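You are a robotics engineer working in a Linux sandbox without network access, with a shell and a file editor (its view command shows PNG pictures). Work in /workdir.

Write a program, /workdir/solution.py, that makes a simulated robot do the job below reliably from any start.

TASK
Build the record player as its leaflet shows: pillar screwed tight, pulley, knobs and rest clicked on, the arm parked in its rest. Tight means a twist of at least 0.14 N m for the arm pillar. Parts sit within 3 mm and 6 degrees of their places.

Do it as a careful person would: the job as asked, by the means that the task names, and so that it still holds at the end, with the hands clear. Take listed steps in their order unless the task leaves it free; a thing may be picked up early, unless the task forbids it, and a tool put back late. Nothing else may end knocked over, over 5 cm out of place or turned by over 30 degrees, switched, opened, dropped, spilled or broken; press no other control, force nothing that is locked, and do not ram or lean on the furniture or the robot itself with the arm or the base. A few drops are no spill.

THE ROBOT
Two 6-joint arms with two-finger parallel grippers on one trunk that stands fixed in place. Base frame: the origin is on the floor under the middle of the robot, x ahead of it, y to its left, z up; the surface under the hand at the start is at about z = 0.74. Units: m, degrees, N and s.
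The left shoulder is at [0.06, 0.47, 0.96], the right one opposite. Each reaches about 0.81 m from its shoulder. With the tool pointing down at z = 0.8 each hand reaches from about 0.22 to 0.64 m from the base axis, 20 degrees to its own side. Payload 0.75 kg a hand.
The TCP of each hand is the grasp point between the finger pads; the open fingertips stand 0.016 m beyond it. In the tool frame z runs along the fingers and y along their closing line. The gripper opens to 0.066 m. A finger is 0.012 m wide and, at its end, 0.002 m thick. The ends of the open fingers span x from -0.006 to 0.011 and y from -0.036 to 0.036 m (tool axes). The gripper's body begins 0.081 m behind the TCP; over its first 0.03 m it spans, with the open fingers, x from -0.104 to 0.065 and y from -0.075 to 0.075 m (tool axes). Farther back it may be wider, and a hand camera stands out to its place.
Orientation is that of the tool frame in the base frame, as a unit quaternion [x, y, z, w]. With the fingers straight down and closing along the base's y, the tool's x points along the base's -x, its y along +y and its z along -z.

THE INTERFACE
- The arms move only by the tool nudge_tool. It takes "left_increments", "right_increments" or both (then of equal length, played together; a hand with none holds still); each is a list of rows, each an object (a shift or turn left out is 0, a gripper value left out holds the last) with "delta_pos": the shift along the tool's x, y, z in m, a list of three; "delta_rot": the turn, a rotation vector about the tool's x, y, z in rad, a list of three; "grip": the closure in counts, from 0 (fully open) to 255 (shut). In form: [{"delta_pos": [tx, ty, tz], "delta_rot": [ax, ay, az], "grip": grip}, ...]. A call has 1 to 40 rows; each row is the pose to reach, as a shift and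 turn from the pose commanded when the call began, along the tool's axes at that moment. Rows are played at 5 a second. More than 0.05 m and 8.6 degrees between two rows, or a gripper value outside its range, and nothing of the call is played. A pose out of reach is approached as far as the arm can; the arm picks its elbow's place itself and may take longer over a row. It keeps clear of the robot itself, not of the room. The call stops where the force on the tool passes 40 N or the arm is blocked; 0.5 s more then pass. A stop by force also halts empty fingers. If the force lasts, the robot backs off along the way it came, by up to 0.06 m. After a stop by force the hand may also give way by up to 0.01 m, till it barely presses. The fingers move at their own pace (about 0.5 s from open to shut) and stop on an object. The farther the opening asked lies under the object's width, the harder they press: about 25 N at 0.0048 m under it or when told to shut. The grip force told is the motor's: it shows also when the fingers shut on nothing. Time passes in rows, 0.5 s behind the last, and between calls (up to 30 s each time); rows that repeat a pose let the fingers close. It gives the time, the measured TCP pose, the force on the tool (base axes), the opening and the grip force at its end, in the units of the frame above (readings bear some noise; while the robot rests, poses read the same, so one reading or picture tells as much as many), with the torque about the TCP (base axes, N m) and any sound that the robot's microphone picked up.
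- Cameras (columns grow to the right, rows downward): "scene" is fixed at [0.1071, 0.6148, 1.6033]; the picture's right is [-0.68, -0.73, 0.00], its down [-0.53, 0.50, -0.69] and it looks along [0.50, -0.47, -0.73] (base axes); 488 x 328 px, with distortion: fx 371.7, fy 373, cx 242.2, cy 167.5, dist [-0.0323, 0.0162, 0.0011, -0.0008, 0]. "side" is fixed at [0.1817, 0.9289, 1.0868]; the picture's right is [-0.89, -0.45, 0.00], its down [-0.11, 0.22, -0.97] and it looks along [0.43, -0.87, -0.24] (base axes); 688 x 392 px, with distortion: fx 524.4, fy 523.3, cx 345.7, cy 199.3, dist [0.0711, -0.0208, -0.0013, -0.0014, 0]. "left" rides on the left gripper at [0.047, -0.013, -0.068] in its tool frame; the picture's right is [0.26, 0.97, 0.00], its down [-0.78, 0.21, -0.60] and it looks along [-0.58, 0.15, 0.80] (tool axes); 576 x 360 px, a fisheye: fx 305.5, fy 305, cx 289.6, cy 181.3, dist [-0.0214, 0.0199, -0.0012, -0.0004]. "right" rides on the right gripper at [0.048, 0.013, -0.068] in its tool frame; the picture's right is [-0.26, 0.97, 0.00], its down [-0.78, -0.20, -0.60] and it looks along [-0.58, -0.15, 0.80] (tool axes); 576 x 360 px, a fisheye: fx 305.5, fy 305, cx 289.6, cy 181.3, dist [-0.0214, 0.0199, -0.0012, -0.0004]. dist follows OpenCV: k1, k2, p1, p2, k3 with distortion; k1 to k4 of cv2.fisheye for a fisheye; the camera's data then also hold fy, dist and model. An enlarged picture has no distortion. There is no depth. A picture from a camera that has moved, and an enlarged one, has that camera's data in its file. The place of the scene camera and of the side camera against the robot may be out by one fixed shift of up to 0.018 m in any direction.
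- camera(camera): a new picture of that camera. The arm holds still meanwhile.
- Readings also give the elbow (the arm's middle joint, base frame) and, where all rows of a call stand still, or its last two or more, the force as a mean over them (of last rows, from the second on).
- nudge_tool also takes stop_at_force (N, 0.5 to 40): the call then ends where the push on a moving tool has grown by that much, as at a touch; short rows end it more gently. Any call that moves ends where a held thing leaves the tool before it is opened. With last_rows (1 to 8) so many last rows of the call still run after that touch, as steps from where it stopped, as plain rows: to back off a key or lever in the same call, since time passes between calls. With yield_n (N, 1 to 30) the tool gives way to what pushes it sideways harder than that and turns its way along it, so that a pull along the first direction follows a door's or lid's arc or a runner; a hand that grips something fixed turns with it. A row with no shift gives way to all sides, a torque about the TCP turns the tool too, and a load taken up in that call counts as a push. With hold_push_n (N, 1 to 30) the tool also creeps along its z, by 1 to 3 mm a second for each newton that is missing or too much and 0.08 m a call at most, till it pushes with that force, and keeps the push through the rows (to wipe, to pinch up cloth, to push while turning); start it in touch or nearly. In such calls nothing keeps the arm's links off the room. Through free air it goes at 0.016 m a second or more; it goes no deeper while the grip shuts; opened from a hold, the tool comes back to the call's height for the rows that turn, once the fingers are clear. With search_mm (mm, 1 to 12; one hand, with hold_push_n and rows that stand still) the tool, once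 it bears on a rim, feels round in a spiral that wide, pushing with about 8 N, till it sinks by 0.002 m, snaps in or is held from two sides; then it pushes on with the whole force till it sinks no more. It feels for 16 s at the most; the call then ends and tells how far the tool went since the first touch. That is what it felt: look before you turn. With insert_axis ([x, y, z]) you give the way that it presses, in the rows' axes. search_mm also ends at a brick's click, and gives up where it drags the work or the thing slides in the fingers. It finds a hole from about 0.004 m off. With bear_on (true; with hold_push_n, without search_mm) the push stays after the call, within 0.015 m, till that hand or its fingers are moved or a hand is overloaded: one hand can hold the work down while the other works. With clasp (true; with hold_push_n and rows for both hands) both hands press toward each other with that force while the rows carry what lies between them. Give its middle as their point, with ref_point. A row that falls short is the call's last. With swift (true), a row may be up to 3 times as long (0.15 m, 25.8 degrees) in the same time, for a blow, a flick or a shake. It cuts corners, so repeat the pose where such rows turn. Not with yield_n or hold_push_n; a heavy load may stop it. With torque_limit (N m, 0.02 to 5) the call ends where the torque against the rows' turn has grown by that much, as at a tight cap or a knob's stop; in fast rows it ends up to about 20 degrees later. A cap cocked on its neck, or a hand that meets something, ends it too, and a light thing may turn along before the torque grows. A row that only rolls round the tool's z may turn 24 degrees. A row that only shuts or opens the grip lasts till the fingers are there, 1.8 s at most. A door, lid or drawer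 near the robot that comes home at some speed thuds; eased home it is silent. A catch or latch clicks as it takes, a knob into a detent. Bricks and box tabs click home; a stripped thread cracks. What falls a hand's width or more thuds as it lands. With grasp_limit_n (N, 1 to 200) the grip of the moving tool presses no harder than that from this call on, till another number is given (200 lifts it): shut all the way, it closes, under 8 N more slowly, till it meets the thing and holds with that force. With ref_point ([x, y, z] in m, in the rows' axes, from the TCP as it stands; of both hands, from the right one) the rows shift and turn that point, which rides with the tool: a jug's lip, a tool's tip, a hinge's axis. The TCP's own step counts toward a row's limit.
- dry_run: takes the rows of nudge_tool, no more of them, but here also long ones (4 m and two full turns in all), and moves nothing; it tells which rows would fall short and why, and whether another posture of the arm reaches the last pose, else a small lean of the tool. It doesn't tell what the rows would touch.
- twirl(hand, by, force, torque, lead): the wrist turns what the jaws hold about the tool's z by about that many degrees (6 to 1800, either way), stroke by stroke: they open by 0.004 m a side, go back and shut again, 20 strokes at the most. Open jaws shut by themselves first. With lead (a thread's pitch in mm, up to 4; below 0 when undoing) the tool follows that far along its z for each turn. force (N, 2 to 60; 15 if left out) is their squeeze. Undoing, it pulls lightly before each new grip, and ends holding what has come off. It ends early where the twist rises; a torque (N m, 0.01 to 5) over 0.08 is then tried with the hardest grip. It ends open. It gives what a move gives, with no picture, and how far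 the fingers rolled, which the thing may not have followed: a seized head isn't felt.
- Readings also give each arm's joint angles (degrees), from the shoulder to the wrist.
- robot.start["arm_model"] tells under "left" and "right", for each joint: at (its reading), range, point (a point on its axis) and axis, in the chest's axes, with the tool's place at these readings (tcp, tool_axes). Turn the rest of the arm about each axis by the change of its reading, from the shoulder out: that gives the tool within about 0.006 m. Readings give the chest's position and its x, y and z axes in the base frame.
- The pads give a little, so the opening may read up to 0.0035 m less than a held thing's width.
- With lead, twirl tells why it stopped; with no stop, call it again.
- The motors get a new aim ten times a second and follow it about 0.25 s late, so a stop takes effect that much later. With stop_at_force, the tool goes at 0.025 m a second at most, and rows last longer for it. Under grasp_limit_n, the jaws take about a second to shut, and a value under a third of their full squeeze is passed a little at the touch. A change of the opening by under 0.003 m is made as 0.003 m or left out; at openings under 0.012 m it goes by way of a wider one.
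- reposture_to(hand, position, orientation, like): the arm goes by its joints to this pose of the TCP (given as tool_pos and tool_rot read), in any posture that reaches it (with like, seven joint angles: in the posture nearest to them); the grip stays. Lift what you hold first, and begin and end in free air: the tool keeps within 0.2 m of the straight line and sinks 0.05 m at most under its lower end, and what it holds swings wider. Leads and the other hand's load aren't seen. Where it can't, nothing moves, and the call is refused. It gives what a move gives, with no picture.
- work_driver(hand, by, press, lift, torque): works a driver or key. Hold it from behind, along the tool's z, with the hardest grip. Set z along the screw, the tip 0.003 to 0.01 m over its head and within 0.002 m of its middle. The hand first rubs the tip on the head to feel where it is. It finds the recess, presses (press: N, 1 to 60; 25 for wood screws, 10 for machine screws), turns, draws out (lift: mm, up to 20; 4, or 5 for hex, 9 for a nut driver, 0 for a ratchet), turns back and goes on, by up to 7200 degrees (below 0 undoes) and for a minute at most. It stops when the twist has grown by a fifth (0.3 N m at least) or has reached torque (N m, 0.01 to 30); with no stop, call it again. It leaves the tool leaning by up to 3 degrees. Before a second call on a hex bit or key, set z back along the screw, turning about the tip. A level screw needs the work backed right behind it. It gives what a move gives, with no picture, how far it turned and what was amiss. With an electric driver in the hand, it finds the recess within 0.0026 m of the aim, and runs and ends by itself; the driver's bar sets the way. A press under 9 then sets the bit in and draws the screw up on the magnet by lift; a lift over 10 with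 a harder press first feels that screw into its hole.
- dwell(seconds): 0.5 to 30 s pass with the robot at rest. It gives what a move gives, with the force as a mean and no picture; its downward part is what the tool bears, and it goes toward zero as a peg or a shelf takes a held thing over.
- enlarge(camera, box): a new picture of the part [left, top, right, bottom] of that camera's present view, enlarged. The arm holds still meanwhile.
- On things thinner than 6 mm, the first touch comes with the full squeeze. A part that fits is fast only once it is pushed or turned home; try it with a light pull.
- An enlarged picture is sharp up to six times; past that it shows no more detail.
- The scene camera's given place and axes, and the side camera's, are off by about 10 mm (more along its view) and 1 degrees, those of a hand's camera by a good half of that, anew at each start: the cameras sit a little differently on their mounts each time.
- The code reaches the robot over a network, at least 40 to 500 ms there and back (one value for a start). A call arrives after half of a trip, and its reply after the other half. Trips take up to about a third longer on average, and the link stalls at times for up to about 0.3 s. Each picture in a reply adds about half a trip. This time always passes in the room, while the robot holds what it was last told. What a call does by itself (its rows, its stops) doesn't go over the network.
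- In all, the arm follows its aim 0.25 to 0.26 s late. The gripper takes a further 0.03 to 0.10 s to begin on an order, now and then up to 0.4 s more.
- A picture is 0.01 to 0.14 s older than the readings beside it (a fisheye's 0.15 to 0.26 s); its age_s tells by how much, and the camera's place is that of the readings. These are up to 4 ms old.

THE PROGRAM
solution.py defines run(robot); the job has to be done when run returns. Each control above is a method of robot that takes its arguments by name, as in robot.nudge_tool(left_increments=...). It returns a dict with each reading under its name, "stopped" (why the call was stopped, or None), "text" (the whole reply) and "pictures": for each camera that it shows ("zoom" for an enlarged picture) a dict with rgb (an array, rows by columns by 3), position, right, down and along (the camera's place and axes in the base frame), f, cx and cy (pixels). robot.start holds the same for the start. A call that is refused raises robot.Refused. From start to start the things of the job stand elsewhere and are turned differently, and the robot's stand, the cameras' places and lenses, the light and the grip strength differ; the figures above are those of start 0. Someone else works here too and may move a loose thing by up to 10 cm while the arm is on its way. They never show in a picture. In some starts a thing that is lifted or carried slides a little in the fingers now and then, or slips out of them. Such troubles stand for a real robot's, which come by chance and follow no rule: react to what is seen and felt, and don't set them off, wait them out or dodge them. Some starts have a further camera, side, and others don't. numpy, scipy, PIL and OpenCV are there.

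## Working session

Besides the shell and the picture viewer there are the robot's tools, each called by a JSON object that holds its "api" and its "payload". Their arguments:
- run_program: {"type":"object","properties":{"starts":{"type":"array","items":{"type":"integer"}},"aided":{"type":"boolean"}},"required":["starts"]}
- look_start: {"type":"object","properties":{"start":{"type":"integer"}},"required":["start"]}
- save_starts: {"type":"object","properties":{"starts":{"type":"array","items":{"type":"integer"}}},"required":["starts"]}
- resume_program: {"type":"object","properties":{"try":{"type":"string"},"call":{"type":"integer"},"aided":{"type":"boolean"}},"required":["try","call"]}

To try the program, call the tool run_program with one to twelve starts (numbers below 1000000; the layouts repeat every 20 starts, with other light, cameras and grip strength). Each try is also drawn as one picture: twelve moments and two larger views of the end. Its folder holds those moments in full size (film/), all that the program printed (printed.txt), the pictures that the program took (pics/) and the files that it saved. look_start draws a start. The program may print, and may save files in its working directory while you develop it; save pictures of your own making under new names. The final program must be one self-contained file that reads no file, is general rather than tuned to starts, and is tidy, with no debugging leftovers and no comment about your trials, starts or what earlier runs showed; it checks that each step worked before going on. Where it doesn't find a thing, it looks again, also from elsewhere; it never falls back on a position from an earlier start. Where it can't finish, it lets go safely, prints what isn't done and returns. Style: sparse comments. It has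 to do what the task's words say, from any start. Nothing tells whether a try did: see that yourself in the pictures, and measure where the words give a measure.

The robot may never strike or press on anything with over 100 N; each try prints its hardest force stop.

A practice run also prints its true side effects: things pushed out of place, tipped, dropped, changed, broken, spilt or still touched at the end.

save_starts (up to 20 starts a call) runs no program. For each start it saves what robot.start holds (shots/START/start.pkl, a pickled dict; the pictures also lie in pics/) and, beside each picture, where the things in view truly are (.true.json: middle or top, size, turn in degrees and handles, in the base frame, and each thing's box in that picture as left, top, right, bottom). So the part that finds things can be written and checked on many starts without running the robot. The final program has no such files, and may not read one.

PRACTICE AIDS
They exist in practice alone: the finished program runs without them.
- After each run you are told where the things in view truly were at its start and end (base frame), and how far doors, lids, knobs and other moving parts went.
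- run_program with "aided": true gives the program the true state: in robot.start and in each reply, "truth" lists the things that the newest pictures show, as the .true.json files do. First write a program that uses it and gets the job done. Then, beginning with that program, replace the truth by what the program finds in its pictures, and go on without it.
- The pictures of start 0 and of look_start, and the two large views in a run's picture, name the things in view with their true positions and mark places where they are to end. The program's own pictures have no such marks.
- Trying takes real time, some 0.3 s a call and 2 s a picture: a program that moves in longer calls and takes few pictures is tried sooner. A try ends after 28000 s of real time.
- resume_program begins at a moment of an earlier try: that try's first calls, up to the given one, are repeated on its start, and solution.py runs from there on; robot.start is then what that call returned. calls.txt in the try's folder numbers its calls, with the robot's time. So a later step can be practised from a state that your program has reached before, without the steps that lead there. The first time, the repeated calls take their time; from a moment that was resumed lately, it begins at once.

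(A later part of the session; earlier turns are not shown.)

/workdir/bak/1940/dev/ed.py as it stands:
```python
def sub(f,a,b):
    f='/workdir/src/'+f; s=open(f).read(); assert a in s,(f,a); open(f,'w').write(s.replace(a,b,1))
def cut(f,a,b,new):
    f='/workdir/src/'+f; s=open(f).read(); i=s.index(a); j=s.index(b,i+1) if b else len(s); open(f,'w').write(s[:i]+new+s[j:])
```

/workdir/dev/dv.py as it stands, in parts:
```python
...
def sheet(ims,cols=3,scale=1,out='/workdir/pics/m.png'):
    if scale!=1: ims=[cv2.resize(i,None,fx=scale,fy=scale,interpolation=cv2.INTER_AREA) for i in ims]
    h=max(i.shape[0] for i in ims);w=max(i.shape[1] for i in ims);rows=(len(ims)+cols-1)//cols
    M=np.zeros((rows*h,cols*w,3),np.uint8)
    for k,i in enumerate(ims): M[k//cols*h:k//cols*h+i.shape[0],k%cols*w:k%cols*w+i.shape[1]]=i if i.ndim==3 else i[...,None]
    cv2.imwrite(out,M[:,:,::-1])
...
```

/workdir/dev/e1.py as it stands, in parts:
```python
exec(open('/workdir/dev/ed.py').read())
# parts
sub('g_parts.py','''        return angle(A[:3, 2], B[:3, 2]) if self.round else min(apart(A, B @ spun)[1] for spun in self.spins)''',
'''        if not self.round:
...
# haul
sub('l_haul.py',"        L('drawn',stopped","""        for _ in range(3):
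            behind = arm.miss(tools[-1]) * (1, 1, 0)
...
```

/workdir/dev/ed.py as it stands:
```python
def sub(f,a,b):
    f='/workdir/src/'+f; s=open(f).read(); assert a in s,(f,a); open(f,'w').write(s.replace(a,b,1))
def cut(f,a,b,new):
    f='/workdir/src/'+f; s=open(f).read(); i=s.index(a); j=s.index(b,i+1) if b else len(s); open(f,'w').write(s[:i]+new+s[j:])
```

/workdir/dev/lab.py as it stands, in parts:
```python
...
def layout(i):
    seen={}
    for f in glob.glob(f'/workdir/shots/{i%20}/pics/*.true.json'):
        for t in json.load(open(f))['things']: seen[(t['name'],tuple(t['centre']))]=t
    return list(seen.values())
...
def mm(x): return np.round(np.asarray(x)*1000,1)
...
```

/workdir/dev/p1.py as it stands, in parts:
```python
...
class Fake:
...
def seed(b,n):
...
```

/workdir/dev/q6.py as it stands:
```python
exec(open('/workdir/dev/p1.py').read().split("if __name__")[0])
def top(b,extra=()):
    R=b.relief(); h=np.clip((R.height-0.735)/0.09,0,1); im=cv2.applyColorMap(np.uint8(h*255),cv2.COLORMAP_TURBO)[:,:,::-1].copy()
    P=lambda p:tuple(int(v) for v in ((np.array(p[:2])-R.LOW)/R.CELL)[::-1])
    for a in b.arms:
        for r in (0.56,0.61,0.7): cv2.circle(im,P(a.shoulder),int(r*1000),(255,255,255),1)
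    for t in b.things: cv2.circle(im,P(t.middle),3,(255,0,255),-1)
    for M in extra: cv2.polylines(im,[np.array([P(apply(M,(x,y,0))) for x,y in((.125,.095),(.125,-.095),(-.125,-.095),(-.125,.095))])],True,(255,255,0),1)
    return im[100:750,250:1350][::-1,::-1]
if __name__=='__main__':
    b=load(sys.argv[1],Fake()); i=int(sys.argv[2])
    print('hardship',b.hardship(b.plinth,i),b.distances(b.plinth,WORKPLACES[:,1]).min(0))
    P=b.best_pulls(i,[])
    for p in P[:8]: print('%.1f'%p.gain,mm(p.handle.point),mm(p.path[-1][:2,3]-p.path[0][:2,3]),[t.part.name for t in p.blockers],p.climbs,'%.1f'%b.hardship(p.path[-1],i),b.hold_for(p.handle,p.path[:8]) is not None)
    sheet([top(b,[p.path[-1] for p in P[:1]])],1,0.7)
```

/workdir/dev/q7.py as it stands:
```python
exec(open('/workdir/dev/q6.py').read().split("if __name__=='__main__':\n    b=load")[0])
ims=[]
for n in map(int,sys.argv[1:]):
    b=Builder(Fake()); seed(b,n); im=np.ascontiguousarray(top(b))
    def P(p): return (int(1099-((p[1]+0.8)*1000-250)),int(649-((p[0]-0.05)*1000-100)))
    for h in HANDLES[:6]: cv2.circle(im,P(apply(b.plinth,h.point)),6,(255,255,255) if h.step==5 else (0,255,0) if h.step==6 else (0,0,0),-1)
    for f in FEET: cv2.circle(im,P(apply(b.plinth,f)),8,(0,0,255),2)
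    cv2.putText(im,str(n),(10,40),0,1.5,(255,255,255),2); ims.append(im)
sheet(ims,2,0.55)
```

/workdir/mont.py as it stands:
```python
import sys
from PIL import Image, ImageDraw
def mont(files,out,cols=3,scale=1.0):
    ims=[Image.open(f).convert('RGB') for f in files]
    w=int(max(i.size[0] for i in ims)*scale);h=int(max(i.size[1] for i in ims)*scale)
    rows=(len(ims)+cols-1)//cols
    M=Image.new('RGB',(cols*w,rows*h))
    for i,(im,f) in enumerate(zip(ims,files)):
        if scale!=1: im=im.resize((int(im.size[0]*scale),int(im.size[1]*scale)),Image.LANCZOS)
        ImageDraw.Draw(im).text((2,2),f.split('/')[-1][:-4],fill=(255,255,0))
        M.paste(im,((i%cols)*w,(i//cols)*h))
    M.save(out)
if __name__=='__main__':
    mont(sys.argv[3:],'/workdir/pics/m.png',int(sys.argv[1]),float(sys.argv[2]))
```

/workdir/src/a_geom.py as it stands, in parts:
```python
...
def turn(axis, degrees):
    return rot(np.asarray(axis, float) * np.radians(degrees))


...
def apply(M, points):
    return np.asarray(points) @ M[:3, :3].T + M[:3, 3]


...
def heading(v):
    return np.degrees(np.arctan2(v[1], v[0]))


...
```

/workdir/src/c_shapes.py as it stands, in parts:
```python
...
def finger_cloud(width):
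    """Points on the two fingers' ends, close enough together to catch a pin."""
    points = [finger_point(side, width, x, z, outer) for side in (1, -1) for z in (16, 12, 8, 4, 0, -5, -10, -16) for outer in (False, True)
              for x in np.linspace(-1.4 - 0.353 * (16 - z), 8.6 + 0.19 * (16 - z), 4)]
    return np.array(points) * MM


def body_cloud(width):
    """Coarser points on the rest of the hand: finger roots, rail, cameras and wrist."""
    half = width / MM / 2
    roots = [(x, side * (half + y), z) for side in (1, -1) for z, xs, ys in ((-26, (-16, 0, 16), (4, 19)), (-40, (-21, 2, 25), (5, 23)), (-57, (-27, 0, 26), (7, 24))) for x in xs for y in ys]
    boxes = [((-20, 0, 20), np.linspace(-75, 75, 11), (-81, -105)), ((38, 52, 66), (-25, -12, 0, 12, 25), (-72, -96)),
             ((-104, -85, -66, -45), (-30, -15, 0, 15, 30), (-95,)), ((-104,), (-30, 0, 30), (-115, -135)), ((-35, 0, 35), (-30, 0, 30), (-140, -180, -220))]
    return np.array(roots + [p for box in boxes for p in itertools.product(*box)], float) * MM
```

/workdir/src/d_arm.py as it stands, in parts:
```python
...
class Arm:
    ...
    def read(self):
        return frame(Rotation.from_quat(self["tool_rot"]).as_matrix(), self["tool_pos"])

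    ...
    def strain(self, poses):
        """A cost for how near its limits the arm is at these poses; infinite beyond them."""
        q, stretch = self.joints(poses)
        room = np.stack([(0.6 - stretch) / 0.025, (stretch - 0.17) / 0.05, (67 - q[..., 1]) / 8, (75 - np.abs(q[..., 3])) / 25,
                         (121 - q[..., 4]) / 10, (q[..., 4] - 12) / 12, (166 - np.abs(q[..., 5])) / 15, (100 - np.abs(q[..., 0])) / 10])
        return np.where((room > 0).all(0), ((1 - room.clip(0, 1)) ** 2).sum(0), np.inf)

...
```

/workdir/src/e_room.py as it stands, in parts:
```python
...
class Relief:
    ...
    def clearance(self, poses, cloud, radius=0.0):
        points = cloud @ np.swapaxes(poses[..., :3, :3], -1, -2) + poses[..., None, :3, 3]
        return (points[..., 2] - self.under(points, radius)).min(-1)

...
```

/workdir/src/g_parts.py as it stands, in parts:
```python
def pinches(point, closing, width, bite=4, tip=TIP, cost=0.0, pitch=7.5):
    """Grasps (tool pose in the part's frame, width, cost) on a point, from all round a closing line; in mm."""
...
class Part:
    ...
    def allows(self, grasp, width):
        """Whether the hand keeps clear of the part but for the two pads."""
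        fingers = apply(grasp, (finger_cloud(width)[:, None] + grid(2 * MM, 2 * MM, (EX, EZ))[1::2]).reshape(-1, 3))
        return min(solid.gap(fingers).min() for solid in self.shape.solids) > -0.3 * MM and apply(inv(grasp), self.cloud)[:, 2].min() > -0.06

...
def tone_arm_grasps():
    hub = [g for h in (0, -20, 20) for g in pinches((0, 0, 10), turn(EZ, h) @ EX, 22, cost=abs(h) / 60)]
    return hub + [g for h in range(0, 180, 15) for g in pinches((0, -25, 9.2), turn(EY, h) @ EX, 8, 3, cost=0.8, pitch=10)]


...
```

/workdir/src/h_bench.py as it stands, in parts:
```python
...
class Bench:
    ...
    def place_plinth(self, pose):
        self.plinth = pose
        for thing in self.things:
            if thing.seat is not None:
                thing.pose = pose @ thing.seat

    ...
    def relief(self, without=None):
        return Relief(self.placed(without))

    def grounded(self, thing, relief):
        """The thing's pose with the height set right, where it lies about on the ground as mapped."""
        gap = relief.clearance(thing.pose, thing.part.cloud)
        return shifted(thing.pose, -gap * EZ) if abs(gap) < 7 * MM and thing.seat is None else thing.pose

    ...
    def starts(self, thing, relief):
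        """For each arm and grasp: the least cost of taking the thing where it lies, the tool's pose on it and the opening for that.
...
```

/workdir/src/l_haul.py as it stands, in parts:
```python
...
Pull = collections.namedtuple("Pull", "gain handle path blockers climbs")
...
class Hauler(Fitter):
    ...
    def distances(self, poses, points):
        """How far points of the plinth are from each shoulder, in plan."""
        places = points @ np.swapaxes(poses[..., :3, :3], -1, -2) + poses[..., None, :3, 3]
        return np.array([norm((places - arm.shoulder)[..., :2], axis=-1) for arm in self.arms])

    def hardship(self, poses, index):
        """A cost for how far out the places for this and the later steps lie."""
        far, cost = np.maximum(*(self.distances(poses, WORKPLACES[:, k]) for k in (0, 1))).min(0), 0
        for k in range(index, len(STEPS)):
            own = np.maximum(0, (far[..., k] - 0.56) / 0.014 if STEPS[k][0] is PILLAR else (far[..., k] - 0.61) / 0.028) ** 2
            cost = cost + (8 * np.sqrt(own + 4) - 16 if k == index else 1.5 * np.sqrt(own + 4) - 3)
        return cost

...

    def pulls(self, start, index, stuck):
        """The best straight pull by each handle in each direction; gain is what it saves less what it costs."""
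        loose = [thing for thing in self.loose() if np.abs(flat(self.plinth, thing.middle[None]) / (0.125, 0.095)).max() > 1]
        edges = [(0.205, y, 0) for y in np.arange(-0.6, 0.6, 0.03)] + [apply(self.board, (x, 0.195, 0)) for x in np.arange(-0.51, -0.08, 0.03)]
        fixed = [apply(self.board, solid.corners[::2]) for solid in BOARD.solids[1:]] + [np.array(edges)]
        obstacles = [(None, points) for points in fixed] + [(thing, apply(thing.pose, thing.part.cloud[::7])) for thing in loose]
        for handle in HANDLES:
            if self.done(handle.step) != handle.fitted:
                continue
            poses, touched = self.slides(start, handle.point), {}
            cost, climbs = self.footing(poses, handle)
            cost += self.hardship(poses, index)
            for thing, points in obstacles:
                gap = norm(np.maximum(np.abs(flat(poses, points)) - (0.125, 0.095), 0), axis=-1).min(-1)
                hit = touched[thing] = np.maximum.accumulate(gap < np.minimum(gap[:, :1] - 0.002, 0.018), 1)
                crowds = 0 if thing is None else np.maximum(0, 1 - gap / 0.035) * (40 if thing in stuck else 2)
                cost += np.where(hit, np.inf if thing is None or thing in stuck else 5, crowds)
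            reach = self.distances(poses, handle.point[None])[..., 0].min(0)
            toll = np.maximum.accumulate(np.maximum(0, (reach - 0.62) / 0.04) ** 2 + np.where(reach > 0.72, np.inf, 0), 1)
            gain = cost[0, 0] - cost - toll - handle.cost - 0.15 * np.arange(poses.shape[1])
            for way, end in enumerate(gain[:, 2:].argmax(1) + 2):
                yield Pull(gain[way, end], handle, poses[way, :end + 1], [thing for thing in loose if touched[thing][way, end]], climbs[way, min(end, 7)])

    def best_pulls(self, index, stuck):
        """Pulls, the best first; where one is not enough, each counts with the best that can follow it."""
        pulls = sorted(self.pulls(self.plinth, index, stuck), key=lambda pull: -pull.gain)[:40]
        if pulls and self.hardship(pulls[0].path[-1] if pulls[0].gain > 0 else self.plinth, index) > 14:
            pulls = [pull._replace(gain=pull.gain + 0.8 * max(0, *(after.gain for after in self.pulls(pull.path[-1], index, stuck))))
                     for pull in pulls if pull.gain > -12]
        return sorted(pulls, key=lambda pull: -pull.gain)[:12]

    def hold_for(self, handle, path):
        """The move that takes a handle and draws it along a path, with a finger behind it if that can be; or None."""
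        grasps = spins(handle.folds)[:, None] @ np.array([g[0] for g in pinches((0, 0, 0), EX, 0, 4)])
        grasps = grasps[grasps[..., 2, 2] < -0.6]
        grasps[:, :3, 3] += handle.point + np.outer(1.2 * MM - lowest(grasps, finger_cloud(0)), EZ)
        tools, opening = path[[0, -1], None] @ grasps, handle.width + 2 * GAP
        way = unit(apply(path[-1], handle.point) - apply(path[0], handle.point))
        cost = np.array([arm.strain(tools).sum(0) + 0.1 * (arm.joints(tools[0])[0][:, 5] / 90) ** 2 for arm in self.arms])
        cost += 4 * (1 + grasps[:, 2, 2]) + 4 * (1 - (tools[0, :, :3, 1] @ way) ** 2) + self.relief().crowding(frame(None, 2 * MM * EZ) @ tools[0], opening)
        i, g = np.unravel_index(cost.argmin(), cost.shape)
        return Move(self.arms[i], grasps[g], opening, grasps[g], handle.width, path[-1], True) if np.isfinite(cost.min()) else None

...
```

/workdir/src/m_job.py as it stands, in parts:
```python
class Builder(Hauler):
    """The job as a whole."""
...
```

```bash
cd /workdir; cat > /tmp/e2.py <<'E'
exec(open('/workdir/dev/ed.py').read())
sub('l_haul.py','def pulls(self, start, index, stuck):\n        """The best straight pull by each handle in each direction; gain is what it saves less what it costs."""',
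 'def pulls(self, start, index, stuck, shortest=2):\n        """The best straight pull, of so many centimetres or more, by each handle in each direction; gain is what it saves less what it costs."""')
sub('l_haul.py','gain[:, 2:].argmax(1) + 2','gain[:, shortest:].argmax(1) + shortest')
cut('l_haul.py','        pulls = sorted(self.pulls(self.plinth, index, stuck)','    def hold_for','''        def best(pulls, count):
            return sorted((pull for pull in pulls if pull.gain > -25), key=lambda pull: -pull.gain)[:count]

        pulls = best(self.pulls(self.plinth, index, stuck), 30)
        if pulls and self.hardship(pulls[0].path[-1] if pulls[0].gain > 0 else self.plinth, index) > 14:
            pulls += [pull for shortest in (4, 7) for pull in best(self.pulls(self.plinth, index, stuck, shortest), 30)]
            pulls = [pull._replace(gain=pull.gain + 0.8 * max(0, *(after.gain for after in self.pulls(pull.path[-1], index, stuck)))) for pull in pulls]
        return best(pulls, 12)

''')
E
python /tmp/e2.py; python dev/p2.py 17 12; cat > dev/q8.py <<'E'
exec(open('/workdir/dev/p1.py').read().split("if __name__")[0])
b=Builder(Fake()); seed(b,1); t=[t for t in b.things if t.part is TONE_ARM][0]; R=b.relief(t)
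print(t.pose, [norm((t.middle-a.shoulder)[:2]) for a in b.arms])
pose=b.grounded(t,R)
for nm,G in (('hub',pinches((0,0,10),EX,22)),('hubz',pinches((0,0,9.4),EZ,19)),('tube',[g for h in range(0,180,15) for g in pinches((0,-25,9.2),turn(EY,h)@EX,8,3,pitch=10)]),('tube1.5',[g for h in range(0,180,15) for g in pinches((0,-22,9.2),turn(EY,h)@EX,8,1.5,pitch=10)]),('tail',[g for h in range(0,180,15) for g in pinches((0,22,9.2),turn(EY,h)@EX,8,3,pitch=10)])):
    G=[g for g in G if TONE_ARM.allows(*g[:2])]
    if not G: print(nm,'none'); continue
    tools=pose@np.array([g[0] for g in G]); ok=np.min([a.strain(tools) for a in b.arms],0); k=np.isfinite(ok)&(tools[:,2,2]<-0.3)&(abs(tools[:,2,1])<0.87)
    f=R.clearance(tools[k],finger_cloud(G[0][1]+2*GAP),2*MM); c=R.clearance(tools[k],body_cloud(G[0][1]+2*GAP),9*MM); o=np.argsort(-np.minimum(f,c-0.004))[:4]
    print(nm,len(G),k.sum(),mm(f[o]),mm(c[o]),ok[k][o])
c=b.starts(t,R)[0]; print(np.sort(c.ravel())[:6])
E
python dev/q8.py; python dev/q7.py 1
```

```text
17 <-39,5 r -19,-30 6 ;> 60 61 53 67 62 75 73 75 77 71 | moved [-20. -31.] rel [120. 109.] 19s
12 <-104,-75 r -53,-12 -6 ; 80,-22 r -192,144 28 climbs; -39,5 r -229,4 7 ; -39,5 r -105,-23 7 ; -39,5 r -38,-8 2 ;> 44 46 35 46 45 58 53 58 61 49 | moved [-266.   -4.] rel [  85. -129.] 7s
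[[ 0.    -0.946  0.326  0.672]
 [ 0.     0.326  0.946 -0.231]
 [-1.     0.     0.     0.758]
 [ 0.     0.     0.     1.   ]] [np.float64(0.964013485382855), np.float64(0.690102890879324)]
hub 66 0 [] [] []
hubz none
tube 328 5 [4.1 2.8 2.2 1.4] [32.9 27.8 25.6  7.4] [1.336 1.155 0.038 0.496]
tube1.5 290 1 [2.4] [8.5] [0.335]
tail 496 25 [6.5 4.8 4.8 4.1] [10.4 39.  37.8 18.1] [1.433 0.516 0.184 0.   ]
[1.5   2.548 2.61  2.944 3.092 3.309]
```

View /workdir/pics/m.png

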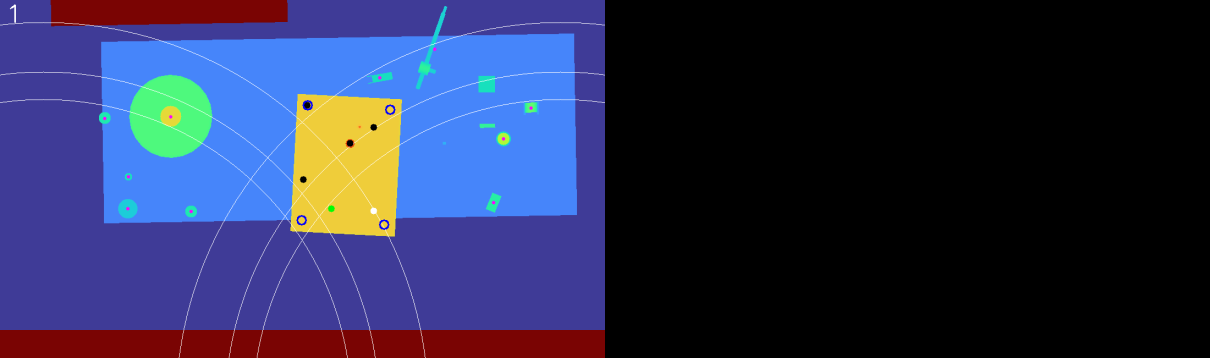

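```bash
cd /workdir; cat > /tmp/e3.py <<'E'
exec(open('/workdir/dev/ed.py').read())
sub('g_parts.py','''    return hub + [g for h in range(0, 180, 15) for g in pinches((0, -25, 9.2), turn(EY, h) @ EX, 8, 3, cost=0.8, pitch=10)]''',
'''    tube = itertools.product(((-25, 0.8), (21, 1.2)), range(0, 180, 15))
    return hub + [g for (y, cost), h in tube for g in pinches((0, y, 9.2), turn(EY, h) @ EX, 8, 3, cost=cost, pitch=10)]''')
E
python /tmp/e3.py; python dev/p2.py 1 full; cat > dev/q9.py <<'E'
exec(open('/workdir/dev/q6.py').read().split("if __name__=='__main__':\n    b=load")[0])
b=Builder(Fake()); seed(b,17); ims=[]
for it in range(2):
    print('hard',b.hardship(b.plinth,0),b.distances(b.plinth,np.array([h.point for h in HANDLES])).min(0),mm(apply(inv(b.board),apply(b.plinth,FEET))[:,1]))
    P=b.best_pulls(0,[])
    for p in P[:6]: print('%.1f'%p.gain,mm(p.handle.point),mm(p.path[-1][:2,3]-p.path[0][:2,3]),'%.0f'%heading(p.path[-1][:3,0]),[t.part.name for t in p.blockers],p.climbs,'%.1f'%b.hardship(p.path[-1],0),b.hold_for(p.handle,p.path[:6]) is not None,b.distances(p.path[-1],HANDLES[5].point[None]).min())
    ims.append(top(b,[p.path[-1] for p in P[:3]])); b.place_plinth(P[0].path[:8][-1])
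sheet(ims,2,0.55)
E
python dev/q9.py
```

```text
1 62lr 61lr <-39,5 r -55,85 14 ; -39,5 r -21,18 3 ;> 61l 53l 62l 50r 55rrr 50rr 46r 48r | moved [-57.  74.] rel [ -63. -123.] 9s
hard 55.10139243719328 [0.662 0.657 0.567 0.692 0.791 0.758 0.662] [ 27.3  16.8 236.8 226.3]
13.4 [-39.8   5.    1. ] [-19.7 -30.8] 7 [] False 40.1 True 0.7324764993944182
13.4 [-39.8   5.    1. ] [-19.7 -30.8] 7 [] False 40.1 True 0.7324764993944182
12.9 [-104.8  -75.8    0. ] [-17.5 -29.7] 6 [] False 41.0 True 0.7345468766671389
12.9 [-104.8  -75.8    0. ] [-17.5 -29.7] 6 [] False 41.0 True 0.7345468766671389
12.8 [-104.8  -75.8    0. ] [-16.6 -10.9] 0 [] False 44.8 True 0.7381007931647092
12.6 [-104.8  -75.8    0. ] [-15.  -13.1] 2 [] False 45.0 True 0.7397654503903521
hard 40.08928362719054 [0.628 0.616 0.54  0.67  0.758 0.732 0.628] [ 17.6  -7.3 224.7 199.8]
-1.5 [-104.8  -75.8    0. ] [ 0.6 12.8] 3 [] False 42.4 True 0.7349290927799911
-1.5 [-39.8   5.    1. ] [-0.1 17.8] 3 [] False 43.2 True 0.7370272013507592
-2.0 [-104.8  -75.8    0. ] [ 4.8 14.6] 3 [] False 44.4 True 0.7400654579452374
-2.1 [-71.   46.6   2. ] [ 2.2 13.7] 2 [] False 43.2 True 0.7364234083595225
-2.1 [-39.8   5.    1. ] [ 5.1 17.2] 4 [] False 45.0 True 0.7415867378842403
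-2.2 [-71.   46.6   2. ] [ 7.  11.6] 2 [] False 44.6 True 0.7398482286281858
```

```bash
cd /workdir; cat > /tmp/e4.py <<'E'
exec(open('/workdir/dev/ed.py').read())
sub('l_haul.py','def pulls(self, start, index, stuck, shortest=2):\n        """The best straight pull, of so many centimetres or more, by each handle in each direction; gain is what it saves less what it costs."""',
 'def pulls(self, start, index, stuck):\n        """The best straight pulls by each handle in each direction; gain is what one saves less what it costs."""')
cut('l_haul.py','            for way, end in enumerate(gain','    def hold_for','''            for way, end in {(way, end + least) for least in (2, 4) for way, end in enumerate(gain[:, least:].argmax(1))}:
                if np.isfinite(gain[way, end]):
                    yield Pull(gain[way, end], handle, poses[way, :end + 1], [thing for thing in loose if touched[thing][way, end]], climbs[way, min(end, 7)])

    def best_pulls(self, index, stuck):
        """Pulls, the best first; while the work would stay too far, each counts with the best series that can follow it."""
        pulls, seen = list(self.pulls(self.plinth, index, stuck)), set()
        series = [(pull.gain, k, pull.path[-1]) for k, pull in enumerate(pulls)]
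        while series and len(seen) < 150:
            gain, k, pose = series.pop(np.argmax([gain for gain, _, _ in series]))
            pulls[k] = pulls[k]._replace(gain=max(gain, pulls[k].gain))
            if self.hardship(pose if gain > 0 else self.plinth, index) < 14:
                break
            cell = tuple(np.round([*pose[:2, 3] / 0.015, heading(pose[:3, 0]) / 5]))
            if cell not in seen:
                seen.add(cell)
                series += [(gain + pull.gain - 1, k, pull.path[-1]) for pull in self.pulls(pose, index, stuck) if pull.gain > -25]
        return sorted(pulls, key=lambda pull: -pull.gain)[:12]

''')
E
python /tmp/e4.py; time python dev/p2.py 17 12
```

```text
17 <-71,46 r -44,39 -3 ; 30,-75 r -2,-27 -4 ; 80,-22 r -245,79 -9 deg ['tone arm', 'arm rest'] climbs; 80,-22 r -245,79 -9 deg ['arm rest'] climbs; 80,-22 r -245,79 -9 climbs; -39,5 r -219,4 6 ; -39,5 r -149,2 4 ; -39,5 r -79,1 2 ;> 44 47 34 44 45 56 51 56 60 46 | moved [-304.   30.] rel [  74. -179.] 6s
12 <-104,-75 r -53,-12 -6 ; 80,-22 r -192,144 28 climbs; -39,5 r -229,4 7 ; -39,5 r -105,-23 7 ; -39,5 r -38,-8 2 ;> 44 46 35 46 45 58 53 58 61 49 | moved [-266.   -4.] rel [  85. -129.] 1s
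real	0m9.165s
user	0m8.254s
sys	0m1.083s
```

```bash
cd /workdir; awk '/CK STEP 4/,/CK STEP 5/' runs/024_start91/log.txt | grep -vE "^     feed|stroke" | sed -E 's/ +/ /g; s/\[ /[/g; s/ \]/]/g' | cut -c1-150 | head -24; echo; grep -h "^locate" runs/02[0-4]_*/log.txt | sed -E 's/^locate ([a-z ]+) (0\.[0-9]+).*/\1|\2/' | python -c "
import sys,collections,numpy as np
D=collections.defaultdict(list)
for l in sys.stdin: k,v=l.strip().split('|'); D[k].append(float(v))
for k,v in D.items(): print(k,len(v),sorted(v)[:14],np.median(v))"
```

```text
== CK STEP 4 platter call 333 t 639 cpu 110
PULL 5 gain 6.7 [80.3 55. 0.] left [-16. 22.7] -3 deg [] 
pregrasp met 0.66 [-1.1 -0.5 -0.2] [-0.2 0.8 0.4] 72
at grasp True [0.1 0.3 1.1] [0.1 0.1 0.2]
drawn None asked [-22. 22. 2.6] got [-28.8 17. 0.2] skew 13 tilt 15 F [-9.8 -2.3 -0.9] w 0.0072 350
find plinth met 0.10 [155.8 -9.8 4.1] [-1.7 0.7 -3.3] 73
find plinth met 0.14 [148.4 -25.8 18.2] [-2.7 -4.4 -13.6] 74
find plinth met 0.38 [-4. -14.7 -9.4] [-2.3 1.3 -3.3] 75
find plinth met 0.64 [-2.3 2.3 -2.5] [0.2 0.5 -3.3] 76
moved [-12.6 -25.1 -2.6] [0.2 0.6 -6.5]
== CK drawn call 361 t 690 cpu 114
locate pillar 0.57 [-2.9 -1.9 33.1] [73.8 130.1 -47.8] [77, 78]
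!! TROUBLE 5 the pillar is no longer there call 365 _eyes.py", line 210, in locate
== CK trouble call 365 t 704 cpu 116
find plinth met 0.11 [160.2 -2.3 6.] [-1.2 -0. -0.1] 79
find plinth met 0.15 [149.2 -9.8 22.] [-3.9 -6.6 -5.2] 80
find plinth met 0.37 [1.2 -28.4 24.3] [0.5 -0.1 -0.3] 81
find plinth met 0.64 [0.3 -0.7 1.4] [-0.2 -0.5 -0.2] 82
black [('llar', np.float32(0.63), 2)]
 found pillar [648.1 131.9 767.] tilt 26 0.63 83
locate pillar 0.76 [1.2 -9.1 -1.5] [-23.2 15.9 73.5] [84, 85]
plan pillar left stage [0.52 0.33 0.748] z0 cost 0.3 0.4 1.5 w22/30 tilt 30 30
pregrasp met 0.82 [0.9 0. 0.5] [-0. 0. 0.] 86
at grasp True [-0.7 -0.3 -0.1] [-0. -2.3 -0.]

pulley 51 [0.02, 0.04, 0.05, 0.07, 0.83, 0.84, 0.84, 0.85, 0.86, 0.86, 0.86, 0.87, 0.87, 0.87] 0.92
idler wheel 38 [0.83, 0.84, 0.85, 0.87, 0.88, 0.88, 0.88, 0.88, 0.88, 0.88, 0.89, 0.89, 0.89, 0.9] 0.9
knob 75 [0.02, 0.1, 0.14, 0.36, 0.44, 0.78, 0.79, 0.8, 0.84, 0.85, 0.85, 0.85, 0.85, 0.85] 0.87
platter 34 [0.24, 0.46, 0.51, 0.78, 0.79, 0.81, 0.82, 0.82, 0.83, 0.83, 0.83, 0.83, 0.83, 0.83] 0.85
pillar 48 [0.49, 0.56, 0.57, 0.58, 0.61, 0.62, 0.63, 0.64, 0.64, 0.68, 0.69, 0.73, 0.73, 0.74] 0.76
arm rest 50 [0.03, 0.04, 0.09, 0.18, 0.42, 0.44, 0.5, 0.56, 0.56, 0.57, 0.57, 0.57, 0.57, 0.59] 0.68
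tone arm 34 [0.62, 0.66, 0.67, 0.68, 0.68, 0.68, 0.7, 0.7, 0.7, 0.72, 0.72, 0.73, 0.73, 0.73] 0.745
balance weight 53 [0.08, 0.18, 0.22, 0.28, 0.65, 0.66, 0.69, 0.75, 0.77, 0.78, 0.78, 0.79, 0.79, 0.8] 0.86
pickup head 11 [0.85, 0.85, 0.86, 0.86, 0.87, 0.87, 0.88, 0.88, 0.89, 0.9, 0.9] 0.87
```

```bash
cd /workdir; python mont.py 4 0.55 runs/024_start91/v_07[3-8].jpg runs/024_start91/v_08[45].jpg; grep "found pillar" runs/024_start91/log.txt; python - <<'E'
exec(open('/workdir/dev/lab.py').read())
print([(t['centre'],t['yaw'],t['tilt']) for t in layout(91) if t['name'] in('arm pillar',)])
E
```

```text
 found pillar [656.9 123.3 765.8] tilt 41 0.63 10
 found pillar [648.1 131.9 767. ] tilt 26 0.63 83
[([0.651, 0.129, 0.766], 83.0, 0)]
```

View /workdir/pics/m.png

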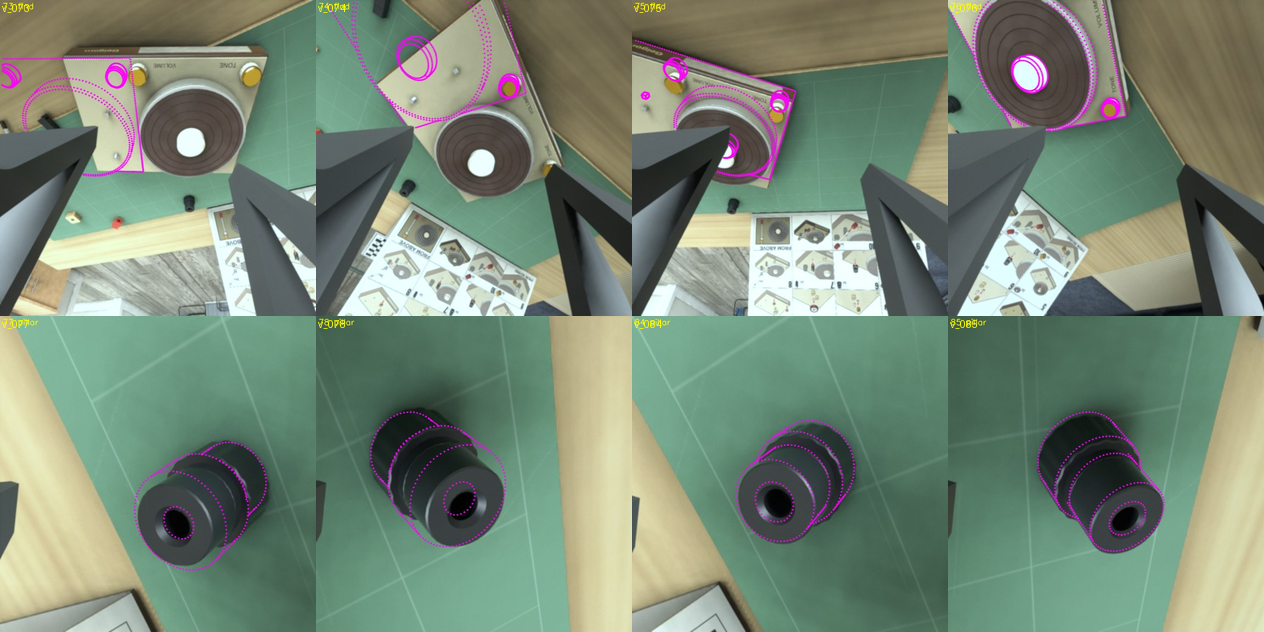

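```bash
cd /workdir; cat src/f_calib.py; sed -n '/^def visible_edges/,$p' src/b_vision.py
```

```text
PLATE_RIM, PLATE_SLAB = rim(122, 92, 8), box_shape((-122, 122), (-92, 92), (-1.5, 0), "cream")
BOARD_RIM, BOARD_SLAB = rim(430, 165, 8), box_shape((-430, 430), (-165, 165), (-1, 0), "green")


def board_green(views):
    """The board's colour as a camera sees it: that of the greenest quarter of the table's middle."""
    points = (0.55, 0, BOARD_TOP) + grid(1, 0.05) * (0.14, 0.4, 0)
    hues = np.vstack([sample(view.hues(), uv[None])[0, view.inside(uv)] for view in views for uv in [view.project(points)]])
    return np.median(hues[hues[:, 0] <= np.percentile(hues[:, 0], 15)], axis=0)


def spot(view, shape, guess, reach, degrees):
    """The pose of a large, level thing by its paints, within a reach and a turn of a guess."""
    for yaws, slide in ((np.arange(-degrees, degrees + 1, 5), reach), (np.arange(-4, 5), 0.04)):
        poses = np.array([guess @ frame(turn(EZ, yaw)) for yaw in yaws])
        scores, shifts = match(view, shape, poses, guess[:3, 3], slide)
        guess = shifted(poses[scores.argmax()], shifts[scores.argmax()])
    return guess


def spot_board(scene):
    """The board's pose from afar; what is neither green nor bare table may be hiding it."""
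    view, paints = copy.copy(scene), scene.paints()
    view._paints = {**paints, "open": cv2.add(paints["green"], paints["wood"]), **dict.fromkeys(("grey", "red", "brass"), 0 * paints["green"])}
    return spot(view, BOARD_SLAB, frame(turn(EZ, -90), (0.55, 0, BOARD_TOP)), 0.2, 10)


def fit_plinth(view, shape, guess, reach, degrees):
    """The plinth's pose in one picture of a hand, and the share of its edges met."""
    guess, plate, fits = spot(view, PLATE_SLAB, guess, reach, degrees), view.only("cream"), []
    for farther in (0, -0.07, 0.07):
        pose = spot(view, PLATE_SLAB, shifted(guess, farther * (guess[:3, 3] - view.pose[:3, 3])), 0.04, 0)
        pose = refine([plate], PLATE_RIM, pose, (45, 30, 20, 14, 9, 6), (0.02, 4))[0]
        pose = refine([view], PLATE_RIM, pose, (6, 5, 4), (0.004, 1.5), first=True)[0]
        for way in (pose, pose @ frame(turn(EZ, 180))) if degrees >= 90 else (pose,):
            fits.append(refine([view], shape, way, (5, 4, 3, 3, 2, 2, 1.5), (0.004, 1.5)))
    pose, met = max(fits, key=lambda fit: fit[1])
    return pose, met * min(1, len(visible_edges(view, PLATE_RIM, pose)[0]) / 45) * (angle(pose[:3, 2], EZ) < 12)


def fit_fingers(arm, views):
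    """The camera's seat on the hand, from where the open fingers show."""
    shape, own = finger_edges(FULL_OPENING), [copy.copy(view) for view in views]
    for view in own:
        view.pose, view.blockers = arm.mount, []
    shifts = grid(0.024, 0.0016, (EX, EY, EZ))
    pose = frame(None, shifts[sum(scan(view, shape, np.eye(4), shifts, 3) for view in own[:3]).argmax()])
    pose, met = refine(own, shape, pose, (6, 4, 3, 2, 2, 1.5), (0.01, 0.8))
    return offset(step(arm.mount, -arm.seat_error), inv(pose) @ arm.mount), met


def fit_board(views, guess, plinth):
    """The board's pose from the pictures of the hands."""
    level = ((0.03, 0.03, 1e-4), (0.01, 0.01, 2))
    for view in views:
        view.block([(solid, plinth, 3 * MM) for solid in PLINTH.solids[:2]])
    pose = refine([view.only("green") for view in views], BOARD_RIM, guess, (90, 60, 40, 25, 15, 9), level)[0]
    return refine(views, BOARD_RIM, pose, (6, 4, 3), level)[0]


def solve_offsets(sightings, plinth, seats):
    """Adjust the arms' joint offsets and camera seats, and the plinth's pose, until all sightings of it agree."""
    def misfit(x):
        own, pose = dict(zip(seats, x[6:].reshape(-1, 12))), step(plinth, x[:6])
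        errors = [np.r_[pose[2, 3] - PLATE, pose[:2, 2]] / (0.0008, 0.015, 0.015)]
        for arm, y in own.items():
            errors += [y[:6] / (0.5, 0.5, 0.5, 2.5, 2.5, 2.5), (y[6:] - seats[arm]) / np.repeat((0.5 * MM, 0.004), 3)]
        for arm, view, seen in sightings:
            camera = step(arm.correction(view.read, own[arm][:6]) @ view.told, own[arm][6:])
            e = offset(camera @ seen, pose) / np.repeat((0.3 * MM, 0.002), 3)
            errors.append(e / (1 + (e / 3) ** 2) ** 0.25)
        return np.concatenate(errors)

    x = least_squares(misfit, np.concatenate([np.zeros(6)] + [np.r_[arm.offsets, arm.seat_error] for arm in seats]), x_scale="jac", max_nfev=25).x
    for arm, y in zip(seats, x[6:].reshape(-1, 12)):
        arm.offsets, arm.seat_error = y[:6], y[6:]
    return step(plinth, x[:6])
def visible_edges(view, shape, pose):
    """Indices, places, pixels and picture normals of the edge samples that show in a view."""
    to_camera = inv(view.pose) @ pose
    eye = inv(to_camera)[:3, 3]
    points, tangents, front = shape.edges(eye)
    X = apply(to_camera, points)
    uv = view.pixel(X)
    keep = np.flatnonzero(front & view.inside(uv, 3) & (X[:, 2] > 0.01) & (norm(np.cross(unit(points - eye), tangents), axis=1) > 0.15))
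    for solid in shape.solids:
        keep = keep[~solid.hides(eye, points[keep])]
    for solid, place, grow in view.blockers:
        to_solid = inv(place) @ pose
        keep = keep[~solid.hides(apply(to_solid, eye), apply(to_solid, points[keep]), grow)]
    along = unit(view.pixel(apply(to_camera, points[keep] + 1e-5 * tangents[keep])) - uv[keep])
    return keep, points[keep], uv[keep], np.c_[-along[:, 1], along[:, 0]]


def find_edges(view, uv, normals, reach, first=False):
    """For each sample, the offset along its normal to the likeliest (or first) picture edge, and that edge's strength."""
    stride = max(0.5, reach / 12)
    offsets = np.arange(-reach * 1.6, reach * 1.6 + 1e-6, stride)
    image = view.tones(0.8 if reach < 9 else 1.6 if reach < 20 else 3.0)
    sideways = np.c_[normals[:, 1], -normals[:, 0]][:, None] * max(1.5, reach / 6)
    spots = uv[:, None] + offsets[None, :, None] * normals[:, None]
    slope = np.gradient(sum(sample(image, spots + k * sideways) for k in (-1, 0, 1)) / 3, axis=1)
    strength = norm(slope, axis=2) / stride * (1 if reach < 9 else 1.5 if reach < 20 else 2.4)
    a, b, c = strength[:, :-2], strength[:, 1:-1], strength[:, 2:]
    merit = ((b >= a) & (b > c)) * b ** 2 / (b ** 2 + 0.05 ** 2)
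    merit *= np.exp(-5 * (np.cumsum(merit ** 2, axis=1) - merit ** 2) if first else -(offsets[1:-1] / reach) ** 2)
    rows, best = np.arange(len(uv)), merit.argmax(1)
    a, b, c = a[rows, best], b[rows, best], c[rows, best]
    fine = np.clip(0.5 * (a - c) / np.minimum(a - 2 * b + c, -1e-9), -0.5, 0.5)
    return offsets[1:-1][best] + fine * stride, (merit.max(1) > 0) * b ** 2 / (b ** 2 + 0.035 ** 2)


def edge_jacobian(view, pose, points, uv, normals):
    to_camera = inv(view.pose) @ pose
    X = apply(to_camera, points)
    shift = np.stack([((view.pixel(X + 1e-6 * axis) - uv) * normals).sum(1) / 1e-6 for axis in to_camera[:3, :3].T], 1)
    return np.c_[shift, np.cross(points, shift)]


def scan(view, shape, pose, shifts, blur):
    """How well the shape's edges lie on the picture's, for each of many shifts of its pose."""
    _, points, _, n = visible_edges(view, shape, pose)
    if len(points) < 8:
        return np.zeros(len(shifts))
    every = max(1, len(points) // 90)
    points, n = points[::every], n[::every]
    found = sample(view.grain(blur), view.project(apply(pose, points)[None] + shifts[:, None]), cv2.BORDER_CONSTANT)
    return (found * np.c_[n[:, 0] ** 2 - n[:, 1] ** 2, 2 * n[:, 0] * n[:, 1]]).sum(2).mean(1)


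def grid(reach, pitch, axes=(EX, EY)):
    ticks = np.arange(-round(reach / pitch), round(reach / pitch) + 1) * pitch
    return np.array(list(itertools.product(ticks, repeat=len(axes)))) @ np.array(axes)


def refine(views, shape, pose, reaches=(9, 6, 4, 3, 2), doubt=(0.05, 20), first=False, anchor=None):
    """Fit a shape's edges to the pictures', straying from the anchor by about doubt (m, degrees). Gives the pose and the share of edges met.
    Each of several pictures may slip a little, as the arm's readings are not exact."""
    anchor, slips = pose if anchor is None else anchor, np.zeros((len(views), 2))
    scales = np.array([view.focal[0] / norm(pose[:3, 3] - view.pose[:3, 3]) for view in views])
    prior = np.r_[np.broadcast_to(doubt[0], 3), np.radians(np.broadcast_to(doubt[1], 3)), np.repeat(scales, 2) * (0.6 * MM if len(views) > 1 else 1e-6)] ** -2.0
    for reach in reaches:
        found = []
        for k, view in enumerate(views):
            _, points, uv, normals = visible_edges(view, shape, pose)
            if len(points):
                grain = 0.1 * MM * view.focal[0] / norm(apply(pose, points) - view.pose[:3, 3], axis=1)
                worth = min(1, 40 / len(points)) / (grain ** 2 + (0.25 * reach) ** 2)
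                J = np.c_[edge_jacobian(view, pose, points, uv, normals), np.kron(np.eye(len(views))[k], normals)]
                found.append((*find_edges(view, uv + slips[k], normals, reach, first), worth, J))
        if not found:
            return pose, 0.0
        offsets, strength, worth, J = (np.concatenate(x) for x in zip(*found))
        x, pull = np.zeros(len(prior)), prior * np.r_[offset(pose, anchor), -slips.ravel()]
        for _ in range(5):
            weights = strength * worth / (1 + ((offsets - J @ x) / (0.35 * reach)) ** 2) ** 2
            x = np.linalg.solve(J.T @ (J * weights[:, None]) + np.diag(prior), J.T @ (weights * offsets) + pull)
        pose, slips = step(pose, x), slips + x[6:].reshape(-1, 2)
    return pose, float(np.mean(strength * np.exp(-((offsets - J @ x) / max(1, reach / 2)) ** 2 / 2)))


def search(view, shape, pose, doubt):
    """The pose shifted across the line of sight to where the shape shows best."""
    ray = pose[:3, 3] - view.pose[:3, 3]
    across = swing(view.pose[:3, 2], ray) @ view.pose[:3, :2]
    pixel = norm(ray) / view.focal[0]
    blur = 3 if doubt / pixel < 70 else 6
    shifts = grid(doubt, blur * pixel, across.T)
    score = scan(view, shape, pose, shifts, blur) * (1 - 0.15 * (norm(shifts, axis=1) / doubt) ** 2)
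    return shifted(pose, shifts[score.argmax()])


def crossing(views, points, fallback, doubt):
    """The point nearest the lines of sight to these points, kept within about a doubt of the fallback."""
    across = [np.eye(3) - np.outer(ray, ray) for ray in (unit(p - view.pose[:3, 3]) for view, p in zip(views, points))]
    weight = (0.3 * MM / doubt) ** 2
    return np.linalg.solve(sum(across) + weight * np.eye(3), sum(Q @ p for Q, p in zip(across, points)) + weight * fallback)


def settle(views, shape, pose, doubt, degrees):
    """Fit a shape that is within 2 or 3 mm of its place. Gives the pose and the share of edges met."""
    pixel = np.mean([norm(pose[:3, 3] - view.pose[:3, 3]) / view.focal[0] for view in views])
    return refine(views, shape, pose, np.clip(np.array((2.6, 2.2, 1.8, 1.4, 1.1, 0.9, 0.7)) * MM / pixel, (5, 4.5, 4, 3, 3, 2.5, 2), 14), (doubt, degrees))


def track(views, shape, pose, point, doubt, degrees):
    """Find a shape again in close pictures, within a doubt of where a point of it is expected."""
    expected = apply(pose, point)
    seen = [apply(settle([view], shape, search(view, shape, pose, doubt), 0.002, degrees)[0], point) for view in views]
    fits = [settle(views, shape, start, doubt / 3, degrees) for start in (pose, shifted(pose, crossing(views, seen, expected, doubt / 3) - expected))]
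    return max(fits, key=lambda fit: fit[1] - 0.05 * (norm(apply(fit[0], point) - expected) / doubt) ** 2)


def on_level(eye, points, level):
    """Where the lines of sight through these points meet a level."""
    return eye + (points - eye) * (level - eye[2]) / (points[..., 2:] - eye[2])


def chart(view, paints, centre, half, cell):
    """The paints of a picture, laid on a level square round a point."""
    x, y = np.meshgrid(*[np.arange(-half, half + 1) * cell] * 2)
    uv = view.project(centre + np.dstack([x, y, 0 * x]))
    return {paint: sample(view.paints()[paint], uv, cv2.BORDER_CONSTANT) / np.float32(255) for paint in paints}


def match(view, shape, poses, centre, reach):
    """Slide each pose of a shape levelly to where its paints lie best on the picture's. Gives the overlaps and the shifts."""
    eye, corners = view.pose[:3, 3], shape.corners
    extent = np.abs(on_level(eye, corners @ np.swapaxes(poses[:, :3, :3], 1, 2) + poses[:, None, :3, 3], centre[2]) - centre).max()
    cell = np.sqrt(extent * 0.04 * MM)
    half, slide = int(extent / cell) + 5, int(reach / cell)
    own = list({solid.paint for solid in shape.solids})
    maps = chart(view, {"open", "grey", "red", "brass", *own}, centre, half + slide, cell)
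    busy = np.dstack([maps["open"], np.minimum(sum(maps[paint] for paint in maps if paint != "open"), 1)])
    scores, shifts = [], []
    for pose in poses:
        label = np.zeros((2 * half + 1,) * 2, np.uint8)
        for points, paint in sorted(((apply(pose, s.corners), s.paint) for s in shape.solids), key=lambda s: s[0][:, 2].mean() - 0.15 * norm(s[0].mean(0) - eye)):
            cells = (on_level(eye, points, centre[2]) - centre)[:, :2] / cell + half
            cv2.fillConvexPoly(label, cv2.convexHull(np.round(cells * 16).astype(np.int32)), own.index(paint) + 1, cv2.LINE_8, 4)
        inside = (label > 0).astype(np.float32)
        ring = cv2.dilate(inside, np.ones((9, 9))) - inside
        common = sum(cv2.matchTemplate(maps[paint], np.float32(label == k + 1), cv2.TM_CCORR) for k, paint in enumerate(own))
        overlap = 1.15 * common / (cv2.matchTemplate(busy, np.dstack([inside, ring]), cv2.TM_CCORR) + 0.15 * inside.sum())
        row, column = np.unravel_index(overlap.argmax(), overlap.shape)
        scores.append(overlap[row, column])
        shifts.append((cell * (column - slide), cell * (row - slide), 0))
    return np.array(scores), np.array(shifts)
```

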